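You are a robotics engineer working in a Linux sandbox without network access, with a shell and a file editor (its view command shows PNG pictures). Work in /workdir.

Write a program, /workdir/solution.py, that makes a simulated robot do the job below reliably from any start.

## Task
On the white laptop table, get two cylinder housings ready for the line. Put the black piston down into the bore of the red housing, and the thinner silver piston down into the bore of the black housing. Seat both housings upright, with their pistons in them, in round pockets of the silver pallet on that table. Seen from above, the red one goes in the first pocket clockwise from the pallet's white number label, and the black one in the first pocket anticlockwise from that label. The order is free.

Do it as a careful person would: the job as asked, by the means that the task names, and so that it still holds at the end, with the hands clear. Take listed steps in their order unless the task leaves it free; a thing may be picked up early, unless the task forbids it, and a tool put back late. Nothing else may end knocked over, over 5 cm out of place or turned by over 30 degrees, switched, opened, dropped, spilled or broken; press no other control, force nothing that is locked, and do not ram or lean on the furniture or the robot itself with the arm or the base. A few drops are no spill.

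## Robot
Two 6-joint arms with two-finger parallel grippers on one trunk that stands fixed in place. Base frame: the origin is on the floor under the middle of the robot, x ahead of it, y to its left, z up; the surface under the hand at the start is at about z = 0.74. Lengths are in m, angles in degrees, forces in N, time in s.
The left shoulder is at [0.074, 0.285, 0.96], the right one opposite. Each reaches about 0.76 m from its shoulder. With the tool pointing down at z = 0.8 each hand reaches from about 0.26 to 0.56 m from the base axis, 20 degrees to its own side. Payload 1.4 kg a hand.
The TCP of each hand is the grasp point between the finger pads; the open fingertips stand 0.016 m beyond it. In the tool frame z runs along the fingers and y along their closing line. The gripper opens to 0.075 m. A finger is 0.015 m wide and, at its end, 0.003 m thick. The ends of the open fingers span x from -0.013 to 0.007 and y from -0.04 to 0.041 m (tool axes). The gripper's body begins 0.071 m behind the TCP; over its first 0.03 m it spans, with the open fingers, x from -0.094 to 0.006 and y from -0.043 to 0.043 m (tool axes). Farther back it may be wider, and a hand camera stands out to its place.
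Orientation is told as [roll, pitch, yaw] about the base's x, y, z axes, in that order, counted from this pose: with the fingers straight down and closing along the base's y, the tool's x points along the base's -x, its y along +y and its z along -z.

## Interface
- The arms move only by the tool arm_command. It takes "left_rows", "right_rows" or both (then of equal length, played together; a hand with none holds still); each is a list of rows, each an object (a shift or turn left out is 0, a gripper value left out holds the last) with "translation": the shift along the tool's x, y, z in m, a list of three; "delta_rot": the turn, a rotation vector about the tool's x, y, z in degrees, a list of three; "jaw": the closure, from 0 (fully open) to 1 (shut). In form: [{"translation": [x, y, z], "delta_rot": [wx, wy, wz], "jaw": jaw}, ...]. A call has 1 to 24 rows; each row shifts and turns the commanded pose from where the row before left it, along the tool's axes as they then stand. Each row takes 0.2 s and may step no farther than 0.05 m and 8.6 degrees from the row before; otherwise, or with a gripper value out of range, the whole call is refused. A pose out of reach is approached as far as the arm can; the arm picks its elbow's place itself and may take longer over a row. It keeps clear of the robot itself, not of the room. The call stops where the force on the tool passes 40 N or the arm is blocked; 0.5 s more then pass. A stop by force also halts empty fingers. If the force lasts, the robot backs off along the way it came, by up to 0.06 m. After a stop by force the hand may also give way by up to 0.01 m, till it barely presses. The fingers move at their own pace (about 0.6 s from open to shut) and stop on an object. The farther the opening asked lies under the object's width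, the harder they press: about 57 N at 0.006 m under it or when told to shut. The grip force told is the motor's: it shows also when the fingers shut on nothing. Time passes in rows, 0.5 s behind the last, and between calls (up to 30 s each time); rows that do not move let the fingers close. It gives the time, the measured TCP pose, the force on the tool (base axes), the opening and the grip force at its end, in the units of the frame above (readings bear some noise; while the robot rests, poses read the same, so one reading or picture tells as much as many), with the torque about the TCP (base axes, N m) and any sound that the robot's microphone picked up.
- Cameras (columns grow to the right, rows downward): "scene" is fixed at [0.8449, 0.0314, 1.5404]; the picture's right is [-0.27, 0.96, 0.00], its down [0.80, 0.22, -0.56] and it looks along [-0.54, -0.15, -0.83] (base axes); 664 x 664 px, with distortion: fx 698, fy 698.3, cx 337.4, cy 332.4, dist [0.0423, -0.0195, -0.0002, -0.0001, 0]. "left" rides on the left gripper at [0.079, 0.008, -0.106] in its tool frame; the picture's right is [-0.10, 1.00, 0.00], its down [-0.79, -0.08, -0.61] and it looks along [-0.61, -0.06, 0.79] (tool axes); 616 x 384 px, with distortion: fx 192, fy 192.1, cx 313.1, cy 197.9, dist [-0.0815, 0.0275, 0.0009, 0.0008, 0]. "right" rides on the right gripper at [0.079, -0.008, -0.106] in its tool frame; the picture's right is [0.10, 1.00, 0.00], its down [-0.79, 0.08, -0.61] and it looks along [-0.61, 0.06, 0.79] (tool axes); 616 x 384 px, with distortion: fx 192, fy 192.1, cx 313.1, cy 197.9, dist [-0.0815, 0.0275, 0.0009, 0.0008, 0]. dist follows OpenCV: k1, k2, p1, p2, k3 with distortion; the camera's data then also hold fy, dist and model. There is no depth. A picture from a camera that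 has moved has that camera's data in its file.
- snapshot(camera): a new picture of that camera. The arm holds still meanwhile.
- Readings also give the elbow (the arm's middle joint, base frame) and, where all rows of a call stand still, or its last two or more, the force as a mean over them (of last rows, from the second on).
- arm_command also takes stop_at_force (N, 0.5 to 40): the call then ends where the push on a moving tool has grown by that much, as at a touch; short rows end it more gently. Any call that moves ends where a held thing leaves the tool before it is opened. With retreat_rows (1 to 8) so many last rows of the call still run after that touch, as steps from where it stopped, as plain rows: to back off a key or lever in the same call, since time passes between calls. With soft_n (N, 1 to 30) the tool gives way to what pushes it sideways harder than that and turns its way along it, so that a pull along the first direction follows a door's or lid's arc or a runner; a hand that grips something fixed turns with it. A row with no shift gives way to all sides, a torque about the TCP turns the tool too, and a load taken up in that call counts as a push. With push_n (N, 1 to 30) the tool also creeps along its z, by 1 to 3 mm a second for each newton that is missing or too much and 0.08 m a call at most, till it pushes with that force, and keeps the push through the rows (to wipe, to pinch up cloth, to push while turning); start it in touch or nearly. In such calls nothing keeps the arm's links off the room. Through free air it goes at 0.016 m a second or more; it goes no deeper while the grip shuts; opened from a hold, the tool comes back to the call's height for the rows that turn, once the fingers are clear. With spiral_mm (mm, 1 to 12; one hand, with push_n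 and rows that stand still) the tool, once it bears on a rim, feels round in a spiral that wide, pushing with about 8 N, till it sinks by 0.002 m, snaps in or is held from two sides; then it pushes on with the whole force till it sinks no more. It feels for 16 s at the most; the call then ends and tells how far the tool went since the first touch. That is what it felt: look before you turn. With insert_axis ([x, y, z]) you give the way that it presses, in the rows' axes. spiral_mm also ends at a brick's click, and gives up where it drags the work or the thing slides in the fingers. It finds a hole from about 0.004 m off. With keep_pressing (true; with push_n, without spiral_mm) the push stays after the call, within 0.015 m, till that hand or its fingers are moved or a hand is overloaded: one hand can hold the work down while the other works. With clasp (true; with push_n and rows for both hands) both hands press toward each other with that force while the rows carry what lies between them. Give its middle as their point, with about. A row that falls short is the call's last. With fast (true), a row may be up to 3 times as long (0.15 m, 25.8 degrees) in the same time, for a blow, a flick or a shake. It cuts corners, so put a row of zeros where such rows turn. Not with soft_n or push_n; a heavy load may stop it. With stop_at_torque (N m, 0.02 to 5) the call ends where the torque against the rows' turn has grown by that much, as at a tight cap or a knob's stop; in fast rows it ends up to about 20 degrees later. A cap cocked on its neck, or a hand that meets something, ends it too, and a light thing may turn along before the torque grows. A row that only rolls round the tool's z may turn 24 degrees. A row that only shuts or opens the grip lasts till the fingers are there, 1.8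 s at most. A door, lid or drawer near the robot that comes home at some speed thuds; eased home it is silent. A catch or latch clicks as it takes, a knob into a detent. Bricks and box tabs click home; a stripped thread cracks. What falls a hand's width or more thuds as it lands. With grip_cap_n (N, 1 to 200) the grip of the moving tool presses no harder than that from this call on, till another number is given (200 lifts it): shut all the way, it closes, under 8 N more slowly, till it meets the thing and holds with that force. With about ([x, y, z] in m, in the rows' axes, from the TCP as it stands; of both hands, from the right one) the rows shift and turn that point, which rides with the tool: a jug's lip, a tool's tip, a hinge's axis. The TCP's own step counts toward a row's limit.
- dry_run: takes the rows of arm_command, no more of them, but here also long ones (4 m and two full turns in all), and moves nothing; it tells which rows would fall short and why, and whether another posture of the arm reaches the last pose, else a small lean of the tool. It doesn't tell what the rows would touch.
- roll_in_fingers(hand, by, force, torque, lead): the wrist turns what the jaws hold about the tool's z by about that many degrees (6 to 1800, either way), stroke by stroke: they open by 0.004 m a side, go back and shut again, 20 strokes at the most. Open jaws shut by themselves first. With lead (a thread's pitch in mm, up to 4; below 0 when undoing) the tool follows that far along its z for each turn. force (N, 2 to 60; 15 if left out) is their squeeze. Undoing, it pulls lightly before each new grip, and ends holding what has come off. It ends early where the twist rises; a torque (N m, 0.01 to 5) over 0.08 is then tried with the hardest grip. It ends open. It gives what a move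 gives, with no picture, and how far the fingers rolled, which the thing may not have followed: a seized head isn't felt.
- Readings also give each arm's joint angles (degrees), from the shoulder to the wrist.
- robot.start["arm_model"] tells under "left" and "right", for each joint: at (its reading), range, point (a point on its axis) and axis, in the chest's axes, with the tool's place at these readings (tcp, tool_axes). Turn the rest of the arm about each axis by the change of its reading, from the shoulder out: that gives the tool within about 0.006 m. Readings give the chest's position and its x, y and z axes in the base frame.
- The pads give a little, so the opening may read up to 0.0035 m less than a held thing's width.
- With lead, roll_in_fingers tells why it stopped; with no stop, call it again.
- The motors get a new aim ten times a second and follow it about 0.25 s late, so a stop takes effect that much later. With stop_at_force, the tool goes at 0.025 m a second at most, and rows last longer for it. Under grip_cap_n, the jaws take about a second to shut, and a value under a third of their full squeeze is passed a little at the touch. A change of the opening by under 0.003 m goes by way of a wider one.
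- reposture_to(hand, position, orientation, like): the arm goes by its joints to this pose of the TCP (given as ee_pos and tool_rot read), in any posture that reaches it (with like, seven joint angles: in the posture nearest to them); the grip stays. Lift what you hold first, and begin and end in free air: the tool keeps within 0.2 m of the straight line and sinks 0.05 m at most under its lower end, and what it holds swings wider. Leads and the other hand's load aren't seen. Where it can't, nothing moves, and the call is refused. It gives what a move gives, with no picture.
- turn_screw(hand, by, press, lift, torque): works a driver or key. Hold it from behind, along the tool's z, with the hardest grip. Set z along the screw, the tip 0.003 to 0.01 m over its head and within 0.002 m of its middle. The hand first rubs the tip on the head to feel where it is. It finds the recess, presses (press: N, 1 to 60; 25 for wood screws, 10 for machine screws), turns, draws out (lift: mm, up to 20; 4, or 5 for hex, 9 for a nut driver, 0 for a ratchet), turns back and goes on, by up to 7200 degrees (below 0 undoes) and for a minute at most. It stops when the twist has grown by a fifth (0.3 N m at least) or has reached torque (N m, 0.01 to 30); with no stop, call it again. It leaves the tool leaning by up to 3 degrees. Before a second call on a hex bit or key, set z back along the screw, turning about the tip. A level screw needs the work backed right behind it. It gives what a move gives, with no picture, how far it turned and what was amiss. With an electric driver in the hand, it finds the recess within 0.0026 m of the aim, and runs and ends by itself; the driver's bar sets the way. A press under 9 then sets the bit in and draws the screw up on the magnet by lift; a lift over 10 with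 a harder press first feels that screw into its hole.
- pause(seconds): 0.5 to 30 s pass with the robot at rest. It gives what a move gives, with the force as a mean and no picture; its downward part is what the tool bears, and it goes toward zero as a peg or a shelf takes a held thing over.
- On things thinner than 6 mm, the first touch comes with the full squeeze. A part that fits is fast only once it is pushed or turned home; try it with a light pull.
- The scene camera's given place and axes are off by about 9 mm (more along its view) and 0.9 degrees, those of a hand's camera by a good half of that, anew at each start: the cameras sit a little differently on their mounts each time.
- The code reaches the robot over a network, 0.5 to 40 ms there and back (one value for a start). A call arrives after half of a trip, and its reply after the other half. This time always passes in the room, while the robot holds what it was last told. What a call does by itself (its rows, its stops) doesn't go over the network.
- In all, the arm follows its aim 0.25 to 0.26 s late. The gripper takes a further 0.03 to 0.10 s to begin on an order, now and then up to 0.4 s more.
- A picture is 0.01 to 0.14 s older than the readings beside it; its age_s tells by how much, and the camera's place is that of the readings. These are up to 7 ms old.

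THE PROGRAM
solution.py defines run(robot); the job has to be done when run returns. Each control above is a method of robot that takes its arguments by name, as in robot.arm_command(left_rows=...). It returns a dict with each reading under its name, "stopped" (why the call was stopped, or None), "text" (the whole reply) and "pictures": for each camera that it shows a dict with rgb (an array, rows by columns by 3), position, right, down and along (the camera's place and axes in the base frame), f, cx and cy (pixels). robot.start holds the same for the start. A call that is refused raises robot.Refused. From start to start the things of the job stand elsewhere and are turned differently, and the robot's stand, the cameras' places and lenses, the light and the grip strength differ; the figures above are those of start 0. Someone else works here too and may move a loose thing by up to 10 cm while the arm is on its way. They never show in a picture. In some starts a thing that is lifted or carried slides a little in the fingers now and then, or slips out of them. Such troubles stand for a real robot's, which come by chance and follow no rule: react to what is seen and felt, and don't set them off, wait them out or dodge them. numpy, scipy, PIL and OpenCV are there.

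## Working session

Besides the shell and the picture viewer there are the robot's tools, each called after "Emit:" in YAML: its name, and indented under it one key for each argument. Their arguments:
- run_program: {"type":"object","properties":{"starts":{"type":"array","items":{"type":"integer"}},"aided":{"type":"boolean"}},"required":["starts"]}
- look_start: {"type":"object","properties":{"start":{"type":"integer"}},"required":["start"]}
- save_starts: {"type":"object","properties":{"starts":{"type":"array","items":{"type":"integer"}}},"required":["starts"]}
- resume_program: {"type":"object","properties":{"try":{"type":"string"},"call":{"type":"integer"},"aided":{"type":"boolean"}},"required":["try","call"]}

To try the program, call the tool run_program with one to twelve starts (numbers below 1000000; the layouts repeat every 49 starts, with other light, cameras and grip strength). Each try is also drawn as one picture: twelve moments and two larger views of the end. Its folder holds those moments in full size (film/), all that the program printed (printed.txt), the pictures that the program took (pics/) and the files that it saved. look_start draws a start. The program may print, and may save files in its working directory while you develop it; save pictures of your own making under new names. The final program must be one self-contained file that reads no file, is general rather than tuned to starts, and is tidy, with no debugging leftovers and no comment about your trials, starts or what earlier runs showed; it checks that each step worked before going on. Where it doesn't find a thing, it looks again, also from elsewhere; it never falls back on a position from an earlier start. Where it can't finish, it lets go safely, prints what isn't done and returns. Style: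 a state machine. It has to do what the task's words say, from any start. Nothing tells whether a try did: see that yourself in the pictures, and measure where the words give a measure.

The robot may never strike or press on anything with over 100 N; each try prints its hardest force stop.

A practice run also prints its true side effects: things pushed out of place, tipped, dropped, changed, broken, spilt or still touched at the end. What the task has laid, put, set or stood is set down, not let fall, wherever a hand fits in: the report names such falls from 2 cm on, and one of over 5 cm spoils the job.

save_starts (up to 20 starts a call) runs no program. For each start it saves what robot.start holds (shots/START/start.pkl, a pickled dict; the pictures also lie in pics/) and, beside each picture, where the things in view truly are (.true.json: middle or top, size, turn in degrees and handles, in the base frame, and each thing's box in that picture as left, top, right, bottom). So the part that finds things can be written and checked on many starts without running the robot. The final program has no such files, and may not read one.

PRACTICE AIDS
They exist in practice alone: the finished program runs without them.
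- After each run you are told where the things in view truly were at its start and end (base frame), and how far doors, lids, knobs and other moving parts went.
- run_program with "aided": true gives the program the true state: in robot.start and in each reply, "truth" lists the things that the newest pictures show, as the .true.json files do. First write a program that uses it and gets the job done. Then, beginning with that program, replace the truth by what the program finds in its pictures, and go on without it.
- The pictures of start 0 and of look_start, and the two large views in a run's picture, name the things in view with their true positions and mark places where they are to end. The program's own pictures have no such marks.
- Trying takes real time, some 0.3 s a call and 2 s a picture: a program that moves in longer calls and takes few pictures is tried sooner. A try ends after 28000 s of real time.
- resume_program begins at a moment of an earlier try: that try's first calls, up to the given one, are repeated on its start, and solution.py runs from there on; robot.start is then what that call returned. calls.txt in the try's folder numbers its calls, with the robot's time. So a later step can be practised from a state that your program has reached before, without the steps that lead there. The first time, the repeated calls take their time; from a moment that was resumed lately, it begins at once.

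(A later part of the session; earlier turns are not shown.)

```bash
cd /workdir/dev; export OMP_NUM_THREADS=1; python pl.py 0 > o0.txt & python pl.py 1 > o1.txt; wait; cat o0.txt o1.txt | sort -n
```

```text
 0 |bh c0.9 l15 |rh c0.8 l-0 |bp c0.0 l35 |sp c0.0 l35 5s
 1 |rh c0.9 l15 |bh c1.0 l15 |bp c0.0 l35 |sp c0.0 l30 3s
 2 |rh c0.9 l15 |bh c0.8 l-0 |bp c0.0 l35 |sp c0.1 l30 s12 4s
 3 |rh c1.2 l25 |bh c0.8 l5 |bp c0.3 l50 |sp c0.0 l35 2s
 4 |bh c0.8 l-0 |rh c2.0 l35 s49 |bp c0.4 l40 s39 |sp c0.0 l35 3s
 5 |bh c0.8 l0 |rh c0.8 l5 |bp c0.1 l40 s13 |spL NONE 3s
 6 |bh c1.2 l25 |rh c1.0 l20 |bp c0.0 l35 |sp c0.1 l40 4s
 7 |bh c1.7 l40 |rh c1.8 l45 |bp c0.0 l40 |sp c1.3 l45 y41,59 t12 3s
 8 |bh c1.1 l15 y9,34 |rh c0.9 l10 |bp c0.3 l50 |sp c4.7 l53 y55,72 sk-16 3s
 9 |rh c0.9 l15 |bh c1.9 l-10 y-9,60 s-24 |bp c0.0 l30 |sp c1.2 l-0 s-35 4s
10 |rh c0.9 l10 |bh c0.9 l-0 y-0,32 |bp c0.0 l35 |sp c0.0 l35 4s
11 |rh c1.6 l40 |bh c1.4 l20 y15,49 |bp c0.6 l50 |sp c0.0 l35 2s
12 |rh c0.9 l10 |bh c9.7 l-75 y28,74 DOWN t30 |bp c0.0 l35 |sp c0.0 l35 7s
13 |bh c0.8 l5 |rh c1.0 l20 |bp c0.0 l35 |sp c0.0 l35 3s
14 |rh c1.6 l40 |bh c0.8 l5 |bp c0.0 l35 |sp c0.0 l35 s13 3s
15 |rh c1.8 l45 |bh c7.5 l70 DOWN t20 |bp c1.3 l50 y32,31 t12 |sp c0.8 l35 y28,40 sk-6 5s
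16 |rh c1.0 l20 |bh c0.8 l-0 |bp c0.0 l35 |sp c0.0 l35 4s
17 |bh c0.9 l10 |rh c0.8 l-0 |bp c0.0 l35 |sp c28.0 l-20 y16,-51 t-14 s-59 4s
18 |bh c0.9 l-0 y-0,37 |rh c1.0 l20 |bp c0.0 l35 |sp c0.0 l35 3s
19 |bh c1.3 l30 |rh c1.0 l20 |bp c0.2 l45 |sp c0.1 l40 2s
20 |rh c1.2 l25 |bh c1.1 l-0 y-0,51 s9 |bp c0.0 l35 |sp c0.1 l35 s25 4s
21 |bh c1.0 l20 |rh c1.2 l25 |bp c0.0 l40 |sp c0.0 l35 3s
22 |rh c0.8 l-0 |bh c0.9 l-0 y-0,37 |bp c0.1 l30 s11 |sp c0.1 l35 s25 4s
23 |bh c1.1 l20 |rh c0.8 l5 |bp c0.1 l45 |sp c0.0 l35 3s
24 |bh c1.0 l20 |rh c0.9 l10 |bp c3.1 l53 sk-16 |sp c0.0 l35 3s
25 |bh c1.2 l25 |rh c0.8 l-0 |bp c0.0 l35 |sp c0.1 l40 4s
26 |rh c1.0 l20 |bh c0.8 l-0 |bp c0.0 l35 |sp c0.0 l35 s12 4s
27 |bh c0.9 l5 y3,33 |rh c1.2 l25 |bp c0.0 l35 |sp c0.0 l35 4s
28 |bh c0.8 l5 |rh c0.9 l10 |bp c0.0 l35 |sp c0.0 l35 4s
29 |bh c1.3 l30 |rh c1.5 l35 |bp c0.0 l40 |sp c0.5 l40 t12 2s
30 |bh c1.8 l40 y16,20 |rh c1.2 l25 |bp c0.0 l40 |sp c0.6 l45 t12 3s
31 |bh c1.7 l35 |rh c1.2 l25 |bp c12.4 l56 y2,-29 sk-26 b |sp c1.0 l45 y34,42 t12 3s
32 |bh c0.8 l5 |rh c1.3 l25 s23 |bp c0.1 l25 s11 |sp c0.0 l35 4s
33 |bh c1.0 l20 |rh c0.9 l10 |bp c0.0 l40 s12 |sp c0.0 l35 4s
34 |rh c1.0 l20 |bh c0.8 l-0 |bp c0.0 l35 |sp c0.0 l35 5s
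35 |rh c0.8 l5 |bh c0.9 l5 |bp c0.0 l35 |sp c0.0 l35 4s
36 |bh c0.8 l-0 |rh c1.1 l20 |bp c0.0 l35 s13 |sp c0.0 l35 4s
37 |rh c1.5 l-0 |bh c0.9 l-0 y-0,37 |bp c0.4 l30 s45 |sp c0.0 l35 5s
38 |bhL c1.0 l20 |rhL c1.2 l25 |bpL c0.0 l35 |sp NONE 3s
39 |rh c0.8 l5 |bh c0.8 l-0 |bp c0.0 l35 |sp c0.0 l35 s12 5s
40 |rh c1.3 l30 |bh c0.9 l10 |bp c0.0 l35 |sp c0.0 l35 3s
41 |rh c1.0 l20 |bh c0.8 l-0 |bp c0.0 l40 |sp c0.0 l35 s12 3s
42 |bh c1.9 l40 y25,33 |rh c1.5 l35 |bp c2.9 l53 sk-16 |spL NONE 2s
43 |rh c1.0 l20 |bh c0.8 l-0 |bp c0.0 l40 |spL NONE 4s
44 |bh c1.9 l25 y-28,-14 |rh c1.2 l25 |bp c0.0 l35 |sp c1.3 l45 y41,49 sk-7 4s
45 |bh c0.8 l5 |rh c0.8 l-0 |bp c0.0 l35 |sp c0.0 l35 4s
46 |rh c1.2 l25 |bh c0.8 l5 |bp c0.1 l45 |spL NONE 2s
47 |rh c1.3 l30 |bh c0.8 l5 |bp c0.1 l45 |spL NONE 3s
48 |bh c0.9 l15 |rh c1.6 l35 s25 |bp c0.5 l50 s29 |sp c0.0 l35 3s
```

```bash
cd /workdir; ls dev dev/src; wc -l dev/src/*.py
```

```text
dev:
build.py
cam.py
cells.pkl
common.py
d1.py
d2.py
d3.py
d4.py
d5.py
f1.py
f2.py
f3.py
f4.py
f5.py
f6.py
f7.py
finger.npy
fingfit.pkl
fit0.py
k1.py
kin.py
l1.py
lay.py
lib.py
mounts.pkl
o0.txt
o1.txt
p1.py
p2.py
p3.py
p4.py
palavg.npy
palavg.py
pl.py
plot.py
r1.py
r2.py
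r3.py
r4.py
reach.py
src
summ.py
t1.pkl
t1.py
t2.pkl
t2.py
t3.py
t4.py
t5.py
v1.py
v2.py
viz.py
x1.py
x2.py
x3.py
xlib.py

dev/src:
00_head.py
10_kinematics.py
20_edges.py
30_shapes.py
40_arm.py
50_find.py
55_world.py
60_plan.py
  102 dev/src/00_head.py
   73 dev/src/10_kinematics.py
  169 dev/src/20_edges.py
  185 dev/src/30_shapes.py
  168 dev/src/40_arm.py
  138 dev/src/50_find.py
   80 dev/src/55_world.py
  238 dev/src/60_plan.py
 1153 total
```

```bash
cd /workdir/dev/src; cat 00_head.py 10_kinematics.py 20_edges.py
```

```text
"""Put two pistons into their cylinder housings and seat the housings in the pallet.

Lengths are in metres and angles in radians. Poses are 4 x 4 matrices in the base frame.
"""
import copy
import functools
import itertools
from dataclasses import dataclass

import cv2
import numpy as np
from scipy import sparse
from scipy.sparse.csgraph import dijkstra

DEG = np.pi / 180
MM = 0.001
X, Y, Z = np.eye(3)
TABLE_Z = 0.74


# ---------------------------------------------------------------- geometry

def turn(vector):
    """Rotation matrix of a rotation vector."""
    return cv2.Rodrigues(np.array(vector, float))[0]


def turn_of(rotation):
    """Rotation vector of a rotation matrix."""
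    return cv2.Rodrigues(np.ascontiguousarray(rotation))[0].ravel()


def frame(origin=(0, 0, 0), rotation=np.eye(3)):
    """A pose, or an array of them."""
    pose = np.zeros(np.broadcast_shapes(np.shape(origin)[:-1], np.shape(rotation)[:-2]) + (4, 4))
    pose[..., :3, :3], pose[..., :3, 3], pose[..., 3, 3] = rotation, origin, 1
    return pose


def inverse(pose):
    return frame(-pose[:3, 3] @ pose[:3, :3], pose[:3, :3].T)


def carry(pose, points):
    """Points given in the frame `pose`, in the frame that `pose` is given in."""
    return np.asarray(points) @ pose[:3, :3].T + pose[:3, 3]


def shifted(pose, shift):
    return frame(pose[..., :3, 3] + shift, pose[..., :3, :3])


def twisted(pose, twist):
    """The pose shifted by twist[:3] and turned about its own origin by twist[3:]."""
    return frame(pose[:3, 3] + twist[:3], turn(twist[3:]) @ pose[:3, :3])


def twist_between(start, end):
    return np.r_[end[:3, 3] - start[:3, 3], turn_of(end[:3, :3] @ start[:3, :3].T)]


def length(vectors):
    return np.linalg.norm(vectors, axis=-1)


def unit(vectors):
    return vectors / np.maximum(length(vectors), 1e-12)[..., None]


def heading(angle):
    return np.stack([np.cos(angle), np.sin(angle), 0 * angle], -1)


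def angle_between(a, b):
    return np.arccos(np.clip(np.sum(unit(a) * unit(b), -1), -1, 1))


def bearing(vector):
    return np.arctan2(vector[..., 1], vector[..., 0])


def levelled(pose, z):
    """The level pose at height z that has this pose's place and heading."""
    return frame([*pose[:2, 3], z], turn(bearing(pose[:2, 0]) * Z))


def upright_to(axis):
    """The shortest rotation that takes z to an axis."""
    return turn(heading(bearing(axis) + 90 * DEG) * angle_between(Z, axis))


def tilt_of(pose):
    return angle_between(pose[:3, 2], Z)


def grid(*axes):
    return np.stack(np.meshgrid(*axes, indexing="ij"), -1).reshape(-1, len(axes))


def span(half, step):
    count = int(round(half / step))
    return np.arange(-count, count + 1) * step
# ---------------------------------------------------------------- kinematics
# Joints are counted as on the right arm: swing, shoulder, elbow, wrist pitch, wrist yaw, roll.

SHOULDER_OUT, SHOULDER_Z = 0.02, 0.96
UPPER_ARM = 0.264
FOREARM = np.array([0.245, 0.0, 0.06])
WRIST_LINK = 0.074
TCP_FROM_WRIST = np.array([0.044, 0.0, 0.1663])
TOOL_AT_HOME = turn(90 * DEG * Y)
TOOL_DOWN = np.diag([-1.0, 1.0, -1.0])
JOINT_LOW = np.array([-140, -85, 20, -86, -80, -116]) * DEG
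JOINT_HIGH = np.array([140, 115, 170, 86, 80, 116]) * DEG


def turns(axis, angles):
    """Rotation matrices about a coordinate axis, for any array of angles."""
    skew = np.cross(np.eye(3), axis)
    angles = np.asarray(angles)[..., None, None]
    return np.eye(3) + np.sin(angles) * skew + (1 - np.cos(angles)) * (skew @ skew)


def link_frames(base, joints):
    """(origin, axes) of the six joints and of the tool; joints may be an array of postures."""
    swing, shoulder, elbow, pitch, yaw, roll = np.moveaxis(joints, -1, 0)
    steps = [(np.zeros(3), Z, swing), (SHOULDER_OUT * X, Y, shoulder), (UPPER_ARM * Z, Y, elbow - 90 * DEG),
             (FOREARM, Y, pitch), (WRIST_LINK * X, -Z, yaw), (np.zeros(3), X, roll)]
    origin, axes, links = base, np.eye(3), []
    for offset, axis, angle in steps:
        origin = origin + axes @ offset
        axes = axes @ turns(axis, angle)
        links.append((origin, axes))
    axes = axes @ TOOL_AT_HOME
    return links + [(origin + axes @ TCP_FROM_WRIST, axes)]


def tool_pose(base, joints):
    return frame(*link_frames(base, joints)[-1])


def jacobian(base, joints, point):
    """Shift and turn of a point that rides with the tool, per unit turn of each joint."""
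    links = link_frames(base, joints)
    axes = [rotation @ axis for (_, rotation), axis in zip(links, (Z, Y, Y, Y, -Z, X))]
    return np.array([np.r_[np.cross(axis, point - origin), axis] for (origin, _), axis in zip(links, axes)]).T


def solve_joints(base, poses, stretch=False):
    """Elbow-up joint angles for a tool pose or an array of them; where the arm is too short, nan or stretched out."""
    rotation = poses[..., :3, :3]
    wrist = poses[..., :3, 3] - rotation @ TCP_FROM_WRIST - base
    swing = np.arctan2(wrist[..., 1], wrist[..., 0])
    rest = turns(Z, -swing) @ rotation @ TOOL_AT_HOME.T
    slope = np.arctan2(-rest[..., 2, 0], rest[..., 0, 0])
    yaw = -np.arcsin(np.clip(rest[..., 1, 0], -1, 1))
    roll = np.arctan2(-rest[..., 1, 2], rest[..., 1, 1])
    out = length(wrist[..., :2]) - SHOULDER_OUT - WRIST_LINK * np.cos(slope)
    up = wrist[..., 2] + WRIST_LINK * np.sin(slope)
    forearm = length(FOREARM)
    cosine = (out ** 2 + up ** 2 - UPPER_ARM ** 2 - forearm ** 2) / (2 * UPPER_ARM * forearm)
    bend = np.arccos(np.clip(cosine, -1, 1) if stretch else np.where(np.abs(cosine) <= 1, cosine, np.nan))
    shoulder = np.arctan2(out, up) - np.arctan2(forearm * np.sin(bend), UPPER_ARM + forearm * np.cos(bend))
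    elbow = bend + np.arctan2(FOREARM[2], FOREARM[0])
    return np.stack([swing, shoulder, elbow, slope - shoulder - elbow + 90 * DEG, yaw, roll], -1)


def joint_room(joints):
    """How far the tightest joint is from its limit; negative where the posture is out of reach."""
    return np.nan_to_num(np.minimum(joints - JOINT_LOW, JOINT_HIGH - joints).min(-1), nan=-1.0)


def tool_axes(azimuth, lean, roll):
    """Tool pointing down, rolled about its fingers, then leant so that they point toward `azimuth`."""
    return turns(Z, azimuth) @ turns(Y, -np.asarray(lean)) @ TOOL_DOWN @ turns(Z, roll)
# ---------------------------------------------------------------- pictures and outline fitting
# An outline is an array of edge samples: point, tangent, outward normal and the sign of the
# step in brightness along that normal (0 where either may show).

GREY = np.array([0.3, 0.5, 0.2], np.float32)
GAMMA = 2.2
CHANCE = 0.2                    # share of an outline that finds some edge wherever it is put


def camera_pose(picture):
    axes = np.array([picture["right"], picture["down"], picture["along"]]).T
    left, _, right = np.linalg.svd(axes)
    return frame(picture["position"], left @ right)


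class View:
    """A picture with its lens and the camera's pose; `hidden` marks what the fingers cover."""

    def __init__(self, picture, pose):
        self.rgb = picture["rgb"].astype(np.float32)
        self.light = (self.rgb / 255) ** GAMMA
        self.pose = pose
        self.focal = np.array([picture["f"], picture["fy"]])
        self.middle = np.array([picture["cx"], picture["cy"]])
        self.lens = np.array(picture["dist"], float)
        self.size = np.array(self.rgb.shape[1::-1])
        self.hidden = np.zeros(self.rgb.shape[:2], np.uint8)
        self.smoothed = functools.cache(lambda channel: cv2.GaussianBlur(self.rgb @ np.float32(channel), (0, 0), 0.8))

    @property
    def eye(self):
        return self.pose[:3, 3]

    def project(self, points):
        local = (points - self.eye) @ self.pose[:3, :3]
        x, y = (local[..., i] / np.maximum(local[..., 2], 1e-4) for i in (0, 1))
        k1, k2, p1, p2, k3 = self.lens
        r2 = np.minimum(x * x + y * y, 1.2 * np.sum((self.middle / self.focal) ** 2))
        gain = 1 + r2 * (k1 + r2 * (k2 + r2 * k3)) + 2 * (p1 * y + p2 * x).clip(-0.01, 0.01)
        return np.stack([x * gain + p2 * r2, y * gain + p1 * r2], -1) * self.focal + self.middle

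    def on_level(self, pixels, z):
        """Where the rays through these pixels meet the level plane at height z."""
        flat = (np.reshape(pixels, (-1, 1, 2)) - self.middle) / self.focal
        flat = cv2.undistortPoints(flat, np.eye(3), self.lens)[:, 0]
        rays = np.c_[flat, np.ones(len(flat))] @ self.pose[:3, :3].T
        return self.eye + rays * ((z - self.eye[2]) / np.minimum(rays[:, 2:], -1e-3))

    def shows(self, pixels, border=3):
        inside = np.all((pixels >= border) & (pixels < self.size - border), -1)
        columns, rows = np.moveaxis(np.clip(pixels, 0, self.size - 1).astype(int), -1, 0)
        return inside & (self.hidden[rows, columns] == 0)

    def hide(self, corners):
        """Mark what a convex body with these corners covers."""
        pixels = np.round(self.project(corners).clip(-2000, 2000)).astype(np.int32)
        self.hidden = cv2.fillConvexPoly(self.hidden.copy(), cv2.convexHull(pixels), 1)

    def without(self, parts):
        """A copy of the view in which these parts, given with their poses, are hidden too."""
        view = copy.copy(self)
        for part, pose in parts:
            part.hide(view, pose)
        return view

    def scale(self, point):
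        """Pixels per metre at a point."""
        return self.focal[0] / length(point - self.eye)


def sample(image, pixels, method=cv2.INTER_LINEAR):
    rows = np.atleast_2d(np.clip(pixels, -1e4, 1e4)).astype(np.float32)
    values = cv2.remap(image, rows.reshape(len(rows), -1, 2), None, method, borderMode=cv2.BORDER_REPLICATE)
    return values.reshape(pixels.shape[:-1] + image.shape[2:])


def ring(radius, z, count, sign, centre=(0, 0)):
    out = heading((np.arange(count) + 0.5) * 2 * np.pi / count)
    return np.c_[radius * out + [*centre, z], np.cross(Z, out), out, np.full(count, sign)]


def line(start, end, count, out, sign):
    start, end = np.array(start, float), np.array(end, float)
    points = start + np.outer((np.arange(count) + 0.5) / count, end - start)
    return np.c_[points, np.tile([*unit(end - start), *out, sign], (count, 1))]


def polygon(corners, spacing, sign):
    """Level polygon through corners given anticlockwise."""
    corners = np.c_[corners, np.zeros(len(corners))]
    return np.vstack([line(a, b, max(2, int(length(b - a) / spacing)), np.cross(unit(b - a), Z), sign)
                      for a, b in zip(corners, np.roll(corners, -1, 0))])


def in_picture(view, edges, pose):
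    """Edge samples as points in the room, as pixels, and as unit normals in the picture."""
    points = carry(pose, edges[:, :3])
    pixels = view.project(points)
    along, out = (view.project(points + 1e-4 * edges[:, i:i + 3] @ pose[:3, :3].T) - pixels for i in (3, 6))
    normals = unit(along)[:, ::-1] * [1, -1]
    return points, pixels, normals * np.sign(np.sum(normals * out, 1))[:, None]


def nearest_steps(light, pixels, normals, signs, reach):
    """Offset along each normal to the most telling step in brightness, and that step's height.

    The lens blurs light, not pixel values, so a step's middle is sought in linear light.
    """
    offsets = np.arange(-reach - 1.5, reach + 1.6, 0.5)
    rays = pixels[:, None] + offsets[:, None] * normals[:, None]
    sideways = (normals[:, ::-1] * [0.7, -0.7])[:, None]
    profile = sum(sample(light, rays + k * sideways, cv2.INTER_CUBIC) for k in (-1, 0, 1)) / 3
    shown = 255 * profile.clip(0) ** (1 / GAMMA)
    slope, height = profile[:, 2:] - profile[:, :-2], np.abs(shown[:, 3:-1] - shown[:, 1:-3])
    slope = np.where(signs[:, None] == 0, np.abs(slope), slope * signs[:, None])
    before, peak, after, offsets = slope[:, :-2], slope[:, 1:-1], slope[:, 2:], offsets[2:-2]
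    merit = height * ((peak >= before) & (peak >= after) & (peak > 0)) * np.exp(-0.5 * (offsets / reach) ** 2)
    best = (np.arange(len(pixels)), merit.argmax(1))
    bend = np.minimum((before - 2 * peak + after)[best], -1e-9)
    found = merit[best] > 0
    return found * (offsets[best[1]] + 0.25 * (before - after)[best] / bend), found * height[best]


@dataclass
class Fit:
    pose: np.ndarray
    covariance: np.ndarray      # of a twist of the pose
    support: float              # share of the visible samples that lie on an edge
    seen: float                 # share of the samples that are visible
    evidence: float             # samples on an edge, beyond what chance would give


def fit_outline(view, shape, guess, spread, axes=np.eye(3), reach=4.0):
    """Pose at which a shape's outline lies on the picture's edges.

    `spread` says how far the pose may be from the guess, along and about `axes`.
    """
    light = view.light @ shape.channel
    basis = np.kron(np.eye(2), axes)
    prior = basis @ np.diag(np.asarray(spread) ** -2.0) @ basis.T
    pose = guess
    for reach in (reach, reach, 0.5 * reach + 0.75, 1.5, 1.5, 1.5):
        edges = shape.outline(carry(inverse(pose), view.eye))
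        points, pixels, normals = in_picture(view, edges, pose)
        offsets, steps = nearest_steps(light, pixels, normals, edges[:, 9], reach)
        visible = view.shows(pixels)
        trust = visible * steps ** 2 / (steps ** 2 + shape.faint ** 2)
        moves = np.array([axis + 0 * points for axis in np.eye(3)] + [np.cross(axis, points - pose[:3, 3]) for axis in np.eye(3)])
        slopes = np.sum((view.project(points + 1e-5 * moves) - pixels) * normals, -1).T / 1e-5
        twist, pull = np.zeros(6), prior @ twist_between(pose, guess)
        for tolerance in np.array([1, 0.5, 0.25, 0.25, 0.25]) * reach:
            weights = trust / (1 + ((offsets - slopes @ twist) / tolerance) ** 2)
            information = slopes.T @ (slopes * weights[:, None]) / 0.5 ** 2 + prior
            twist = np.linalg.solve(information, slopes.T @ (weights * offsets) / 0.5 ** 2 + pull)
        pose = twisted(pose, twist)
    found, count = weights.sum(), visible.sum()
    return Fit(pose, np.linalg.inv(information), found / max(count, 1), visible.mean(), found - CHANCE * count)


def best_shift(view, shape, guess, shifts):
    """The guess moved by that one of the shifts at which its outline meets the most edges."""
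    image = view.smoothed(tuple(shape.channel))
    edges = shape.outline(carry(inverse(guess), view.eye))
    points, _, normals = in_picture(view, edges, guess)
    pixels = view.project(points + shifts[:, None])
    steps = sample(image, pixels + normals) - sample(image, pixels - normals)
    steps = np.where(edges[:, 9] == 0, 0.5 * np.abs(steps), steps * edges[:, 9])
    scores = np.sum((np.tanh(steps / (3 * shape.faint)) - CHANCE) * view.shows(pixels), 1)
    return shifted(guess, shifts[scores.argmax()]), scores.max()
```

```bash
cd /workdir/dev/src; cat 30_shapes.py 40_arm.py
```

```text
# ---------------------------------------------------------------- the things and their outlines

@dataclass(frozen=True)
class Turned:
    """A turned part: cylinders (radius, foot, top) stacked on its z axis, and rings on its top face."""
    colour: str
    kind: str
    cylinders: tuple
    rings: tuple                # (radius, sign)

    def __str__(self):
        return f"{self.colour} {self.kind}"

    @property
    def shiny(self):
        return self.colour == "silver"

    @property
    def channel(self):
        """The mix of colours in which its edges show best."""
        return Y.astype(np.float32) if self.colour == "red" else GREY

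    @property
    def faint(self):
        """A step in brightness that is only half believed."""
        return 3.0 if self.shiny else 6.0

    @property
    def radius(self):
        return self.cylinders[0][0]

    @property
    def height(self):
        return self.cylinders[-1][2]

    @property
    def lying_tilt(self):
        (radius, _, disc_top), (top_radius, _, top) = self.cylinders[0], self.cylinders[-1]
        return 90 * DEG + np.arctan2(radius - top_radius, top - disc_top)

    def middle(self, pose):
        return carry(pose, 0.5 * self.height * Z)

    def lowest(self, pose):
        """Height of its lowest point."""
        rise = pose[2, 2]
        spread = np.sqrt(max(1 - rise ** 2, 0))
        return pose[2, 3] + min(z * rise - radius * spread for radius, *ends in self.cylinders for z in ends)

    def resting(self, place, axis, floor):
        """Its pose with the middle over a place, the axis as given and the lowest point on a floor."""
        pose = frame(np.array([*place[:2], 0]) - 0.5 * self.height * axis, upright_to(axis))
        return shifted(pose, (floor - self.lowest(pose)) * Z)

    def resting_axes(self):
        """The ways it can come to rest: upright, upside down, on its side, or leaning on something."""
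        tilts = [(0, 1), (180 * DEG, 1), (self.lying_tilt, 16)]
        if self.kind == "housing":
            tilts.append((22 * DEG, 8))
        return [np.sin(tilt) * heading(2 * np.pi * k / count) + np.cos(tilt) * Z
                for tilt, count in tilts for k in range(count)]

    def outline(self, eye):
        edges, distance = [], max(length(eye[:2]), 1e-6)
        for radius, foot, top in self.cylinders:
            for z, beyond in ((foot, eye[2] < foot), (top, eye[2] > top)):
                circle = ring(radius, z, int(12 + 1500 * radius), 1)
                crease = beyond & (circle[:, 6:8] @ eye[:2] > radius)
                if self.shiny and z == top:
                    circle[:, 9] = np.where(crease, -1, 0)
                elif z == foot > 0 and not self.shiny:
                    continue
                edges.append(circle if self.shiny else circle[~crease])
            if distance > radius and top - foot > 5 * MM:
                for side in (-1, 1):
                    out = heading(np.arctan2(eye[1], eye[0]) + side * np.arccos(radius / distance))
                    count = int(600 * (top - foot) * distance / length(eye)) + 1
                    edges.append(line(radius * out + foot * Z, radius * out + top * Z, count, out, int(not self.shiny)))
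        edges += [ring(radius, self.height, int(8 + 1500 * radius), sign) for radius, sign in self.rings]
        edges = np.vstack(edges)
        return edges[~self.covers(edges[:, :3], eye)]

    def covers(self, points, eye):
        """Whether the part stands between each point and the eye."""
        rays, covered = eye - points, np.zeros(len(points), bool)
        rise = np.where(np.abs(rays[:, 2]) < 1e-9, 1e-9, rays[:, 2])
        closest = -np.sum(points[:, :2] * rays[:, :2], 1) / np.maximum(length(rays[:, :2]) ** 2, 1e-12)
        for radius, foot, top in self.cylinders:
            ends = np.sort((np.array([[foot + 1e-5], [top - 1e-5]]) - points[:, 2]) / rise, 0).clip(0, 1)
            nearest = points + np.clip(closest, *ends)[:, None] * rays
            covered |= (ends[1] > ends[0]) & (length(nearest[:, :2]) < radius - 0.05 * MM)
        return covered

    def hide(self, view, pose):
        """Mark in a view what the part covers."""
        for radius, *ends in self.cylinders:
            view.hide(carry(pose, np.vstack([ring(radius + MM, z, 16, 0)[:, :3] for z in ends])))


HOUSING_BODY = ((19.9 * MM, 0, 25 * MM),)
BORE_FLOOR = 3 * MM
ROD = (4 * MM, 3 * MM, 24 * MM)
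RED_HOUSING = Turned("red", "housing", HOUSING_BODY, ((10.4 * MM, 1), (12.7 * MM, -1)))
BLACK_HOUSING = Turned("black", "housing", HOUSING_BODY, ((8.5 * MM, 1), (11.7 * MM, -1)))
SILVER_HOUSING = Turned("silver", "housing", HOUSING_BODY, ((10.4 * MM, 1), (12.7 * MM, -1)))
BLACK_PISTON = Turned("black", "piston", ((10 * MM, 0, 3 * MM), ROD), ())
SILVER_PISTON = Turned("silver", "piston", ((8 * MM, 0, 3 * MM), ROD), ((2.2 * MM, 1),))
PARTS = (RED_HOUSING, BLACK_HOUSING, SILVER_HOUSING, BLACK_PISTON, SILVER_PISTON)


class Cell:
    """The fixed furniture, in a frame on the table under the end of the laptop's hinge.

    x runs along the hinge away from the laptop, y toward the front of the keyboard.
    """
    channel, faint = GREY, 5.0
    table = np.array([[-570, -404], [410, -370], [385, 435], [-595, 401]]) * MM
    paper = np.array([[111, -298], [407, -288], [400, -77], [104, -87]]) * MM
    laptop = np.array([[-370, -12], [0, -12], [0, 250], [-370, 250]]) * MM
    laptop_height, table_thickness = 24 * MM, 28 * MM
    lead = np.array([[35, 162], [100, 167], [190, 182], [250, 187], [310, 181], [370, 159], [430, 118]]) * MM
    work_middle = np.array([180, 130, 0]) * MM

    @classmethod
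    def outline(cls, eye):
        laptop = polygon(cls.laptop, 5 * MM, 1)
        laptop = laptop[laptop[:, 1] > cls.laptop[0, 1] + MM]
        laptop[:, 2] = cls.laptop_height * (np.sum((eye - laptop[:, :3]) * laptop[:, 6:9], 1) < 0)
        table = polygon(cls.table, 8 * MM, -1)
        table = table[table[:, 0] > -0.1]
        underside = table[np.sum((eye - table[:, :3]) * table[:, 6:9], 1) > 0.1]
        underside[:, 2], underside[:, 9] = -cls.table_thickness, 0
        return np.vstack([laptop, table, underside, polygon(cls.paper, 5 * MM, -1)])


class Pallet:
    """The pallet's top face; its x axis points at the number label."""
    channel, faint = GREY, 6.0
    top_z = 0.781
    half_size = np.array([62, 88.5]) * MM
    pocket = np.array([34, 55.5]) * MM
    pocket_depth = 4 * MM
    edges = np.vstack(
        [ring(20.6 * MM, 0.25 * MM, 48, 1, (sx * 34 * MM, sy * 55.5 * MM)) for sx in (-1, 1) for sy in (-1, 1)]
        + [ring(4.1 * MM, 0, 12, 1, (sx * 11 * MM, sy * 72.5 * MM)) for sx in (-1, 1) for sy in (-1, 1)]
        + [ring(2.6 * MM, 0, 12, 1),
           polygon(np.array([[41, -23.2], [56.6, -23.2], [56.6, 27.2], [41, 27.2]]) * MM, 2 * MM, -1),
           polygon(np.array([[57.2, -71.3], [57.2, 71.3], [46.2, 82.3], [-46.2, 82.3], [-57.2, 71.3],
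                             [-57.2, -71.3], [-46.2, -82.3], [46.2, -82.3]]) * MM, 4 * MM, 0)])

    @classmethod
    def outline(cls, eye):
        return cls.edges


@dataclass
class Fingers:
    """The two fingers at a given opening, in the tool frame."""
    width: float
    channel, faint = GREY, 8.0
    # One finger, with y counted outward from its pad: three corners of its back, three of its pad.
    corners = np.array([[6.8, 2.95, 15.4], [6.9, 7.65, -11.8], [7.2, 18.1, -37.3],
                        [-2.6, 0, 17.1], [-16.8, 0, 1.6], [-32.6, 0, -22.6]]) * MM

    def placed(self, points, side):
        return (points + 0.5 * self.width * Y) * [1, side, 1]

    def outline(self, eye):
        edges = []
        for side in (-1, 1):
            corners = self.placed(self.corners, side)
            for first, count, out in ((0, 12, 1), (1, 10, 1), (3, 5, -1), (4, 8, -1)):
                start, step = corners[first], corners[first + 1] - corners[first]
                edges.append(line(start + 0.12 * step, start + 0.85 * step, count, side * out * Y, 1))
            tip = corners[0] - side * 1.4 * MM * Y
            edges.append(line(tip - 0.3 * MM * Y, tip + 0.3 * MM * Y, 3, Z, 1))
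        return np.vstack(edges)

    def hide(self, view, tool):
        """Mark in a hand camera's view what the fingers cover."""
        root = np.array([[7, 32, -66], [7, 0, -66], [-75, 0, -66], [7, 0, -12]]) * MM
        tip = np.r_[self.corners[[0, 1, 3, 4]], [[6.7 * MM, 0, 15.3 * MM], root[3]]]
        for side, block in itertools.product((-1, 1), (tip, np.r_[self.corners[[1, 2, 4, 5]], root])):
            view.hide(carry(tool, self.placed(block, side)))
        view.hidden = cv2.dilate(view.hidden, np.ones((4, 4), np.uint8))
# ---------------------------------------------------------------- one arm

FULL_OPEN = 0.075
GRIP_FORCE = 30
ROW_SHIFT, ROW_TURN, ROWS_A_CALL = 0.04, 8 * DEG, 24
STICTION = np.array([0.22, 0.7, 0.6, 0.4, 0.3, 0.25]) * DEG     # how far a joint trails its aim
SWING, WRIST_YAW, ROLL = 0, 4, 5


class Interrupted(Exception):
    """A move ended early: the arm met something, fell short or lost what it held."""


class Arm:
    """Moves one arm and keeps an estimate of how its true pose differs from the readings.

    `offsets` holds what is to be added to the six joint readings and to the x and y of the shoulder.
    """

    def __init__(self, robot, side):
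        self.robot, self.side = robot, side
        self.shoulder = np.array([*robot.start["arm_model"][side]["point"][0][:2], SHOULDER_Z])
        self.take(robot.start)
        self.aim, self.droop = self.read.copy(), np.zeros(6)
        self.mount = inverse(tool_pose(self.shoulder, self.read)) @ camera_pose(robot.start["pictures"][side])
        self.offsets = np.zeros(8)
        self.doubt = np.diag([3 * DEG] * 6 + [0.015] * 2) ** 2
        self.last_seen_at = self.read
        self.calibrated = False

    def take(self, reply):
        roll, pitch, yaw = np.radians(reply[self.side + "_tool_rot"])
        rotation = turn(yaw * Z) @ turn(pitch * Y) @ turn(roll * X) @ TOOL_DOWN
        self.read = solve_joints(self.shoulder, frame(reply[self.side + "_ee_pos"], rotation), stretch=True)
        self.width = reply[self.side + "_width"]

    @property
    def base(self):
        return self.shoulder + [*self.offsets[6:], 0]

    @property
    def joints(self):
        return self.read + self.offsets[:6]

    @property
    def tool(self):
        return tool_pose(self.base, self.joints)

    def room(self, postures):
        return joint_room(postures - self.offsets[:6])

    def posture(self, tool):
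        """Joint angles for a pose of the tool, or for the nearest that the stretched arm reaches."""
        joints = solve_joints(self.base, tool, stretch=True)
        return np.clip(joints - self.offsets[:6], JOINT_LOW, JOINT_HIGH) + self.offsets[:6]

    def play(self, rows, **options):
        try:
            reply = self.robot.arm_command(**{self.side + "_rows": rows}, **options)
        except self.robot.Refused as refusal:
            raise Interrupted(str(refusal)) from refusal
        self.take(reply)
        if reply["stopped"] or "out of reach" in reply["text"]:
            self.aim = self.read + self.droop
            raise Interrupted(reply["stopped"] or "out of reach")

    def command(self, aims):
        """Play joint aims, one a row."""
        for first in range(0, len(aims), ROWS_A_CALL):
            batch = aims[first:first + ROWS_A_CALL]
            poses = [tool_pose(self.shoulder, aim) for aim in [self.aim, *batch]]
            steps = [inverse(before) @ after for before, after in zip(poses, poses[1:])]
            self.play([{"translation": step[:3, 3].tolist(), "delta_rot": (turn_of(step[:3, :3]) / DEG).tolist()} for step in steps])
            self.aim = batch[-1]

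    def rows_to(self, start, end, pace):
        """Joint aims on the straight line between two postures, in steps that a row may take."""
        for count in itertools.count(1):
            aims = np.linspace(start, end, count + 1)
            origins, axes = link_frames(self.shoulder, aims)[-1]
            cosines = (np.sum(axes[1:] * axes[:-1], (1, 2)) - 1) / 2
            if length(np.diff(origins, axis=0)).max() <= pace * ROW_SHIFT and cosines.min() >= np.cos(pace * ROW_TURN):
                return list(aims[1:])

    def travel(self, postures, pace, frozen=()):
        """Go through true postures, aiming past each by what the joints' friction holds back."""
        aims, before = [self.aim], self.joints
        for posture in postures:
            aim = posture - self.offsets[:6] + self.droop + STICTION * np.tanh((posture - before) / (0.15 * DEG))
            aim[list(frozen)] = (self.read + self.droop)[list(frozen)]
            aims += self.rows_to(aims[-1], aim, pace)
            before = posture
        self.command(aims[1:])

    def move(self, tool, pace=0.3):
        """Take the tool to a pose nearby on a straight line."""
        start = self.tool
        twist = twist_between(start, tool)
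        shares = np.linspace(0, 1, int(length(twist[:3]) / 0.015) + 2)[1:]
        self.travel([self.posture(twisted(start, share * twist)) for share in shares], pace)

    def settle(self, tool):
        """Shake the joints about a pose in free air till they rest on it, and learn how far they droop there."""
        wanted = self.posture(tool) - self.offsets[:6]
        aim = wanted + self.droop
        swings = np.linspace(2, 0.7, 8) * (-1) ** np.arange(8)
        self.command(self.rows_to(self.aim, aim, 0.3) + list(aim + np.outer(swings, STICTION)) + [aim])
        self.droop = self.droop + 0.7 * (wanted - self.read)

    def nudge(self, point, goal, direction):
        """Bring a point of the tool frame level with a goal along one direction, by shaking a single joint."""
        for _ in range(4):
            place = carry(self.tool, point)
            error = (goal - place) @ direction
            if abs(error) < 0.4 * MM:
                break
            joint = WRIST_YAW if abs(error) < 4 * MM else SWING
            step = error / (jacobian(self.base, self.joints, place)[:3, joint] @ direction)
            aims = np.tile(self.read + self.droop, (7, 1))
            aims[:, joint] += step + np.sign(step) * STICTION[joint] * np.array([3, -2.6, 2.3, -1.9, 1.6, -1.2, 0])
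            self.command(list(aims))

    def set_opening(self, opening):
        """Ease the joints' strain, so that nothing jerks, then move the fingers and wait for them."""
        self.command(self.rows_to(self.aim, self.read + self.droop, 0.5))
        row = {"jaw": float(np.clip(1 - opening / FULL_OPEN, 0, 1))}
        for _ in range(5):
            before = self.width
            self.play([row], grip_cap_n=GRIP_FORCE)
            if abs(self.width - opening) < 1.5 * MM or abs(self.width - before) < 0.4 * MM:
                break

    def look(self):
        picture = self.robot.snapshot(camera=self.side)["pictures"][self.side]
        moved = length((self.read - self.last_seen_at) * [1, 1, 1, 1, 1, 0.5])
        self.doubt[:6, :6] += np.eye(6) * ((0.05 * DEG) ** 2 + (0.02 * moved) ** 2)
        self.last_seen_at = self.read
        view = View(picture, self.tool @ self.mount)
        Fingers(self.width).hide(view, self.tool)
        return view

    def correct(self, view, fit, truth, known, noise):
        """Improve the offsets by a fit whose true pose is known in some components of its twist.

        The view is moved with the arm, and the fit's pose is returned as it then stands.
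        """
        seen = inverse(view.pose) @ fit.pose
        slopes = np.c_[jacobian(self.base, self.joints, fit.pose[:3, 3]), np.eye(6, 2)][known]
        spread = slopes @ self.doubt @ slopes.T + (fit.covariance + np.diag(noise) ** 2)[np.ix_(known, known)]
        gain = self.doubt @ slopes.T @ np.linalg.inv(spread)
        self.offsets = self.offsets + gain @ twist_between(fit.pose, truth)[known]
        self.doubt = self.doubt - gain @ slopes @ self.doubt
        view.pose = self.tool @ self.mount
        return view.pose @ seen

    def find_mount(self, view):
        """Place the camera on the hand from where it sees the open fingers; whether they were clear."""
        fingers, bare = Fingers(self.width), copy.copy(view)
        bare.pose, bare.hidden = self.mount, 0 * view.hidden
        shifts = grid(span(0.016, MM), span(0.016, MM), span(0.012, 3 * MM)) @ self.mount[:3, :3].T
        guess, _ = best_shift(bare, fingers, frame(), shifts)
        fit = fit_outline(bare, fingers, guess, [0.01] * 3 + [0.3 * DEG] * 3, reach=3)
        if fit.support < 0.55:
            return False
        self.mount = inverse(fit.pose) @ self.mount
        view.pose, view.hidden = self.tool @ self.mount, bare.hidden
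        fingers.hide(view, self.tool)
        return True
```

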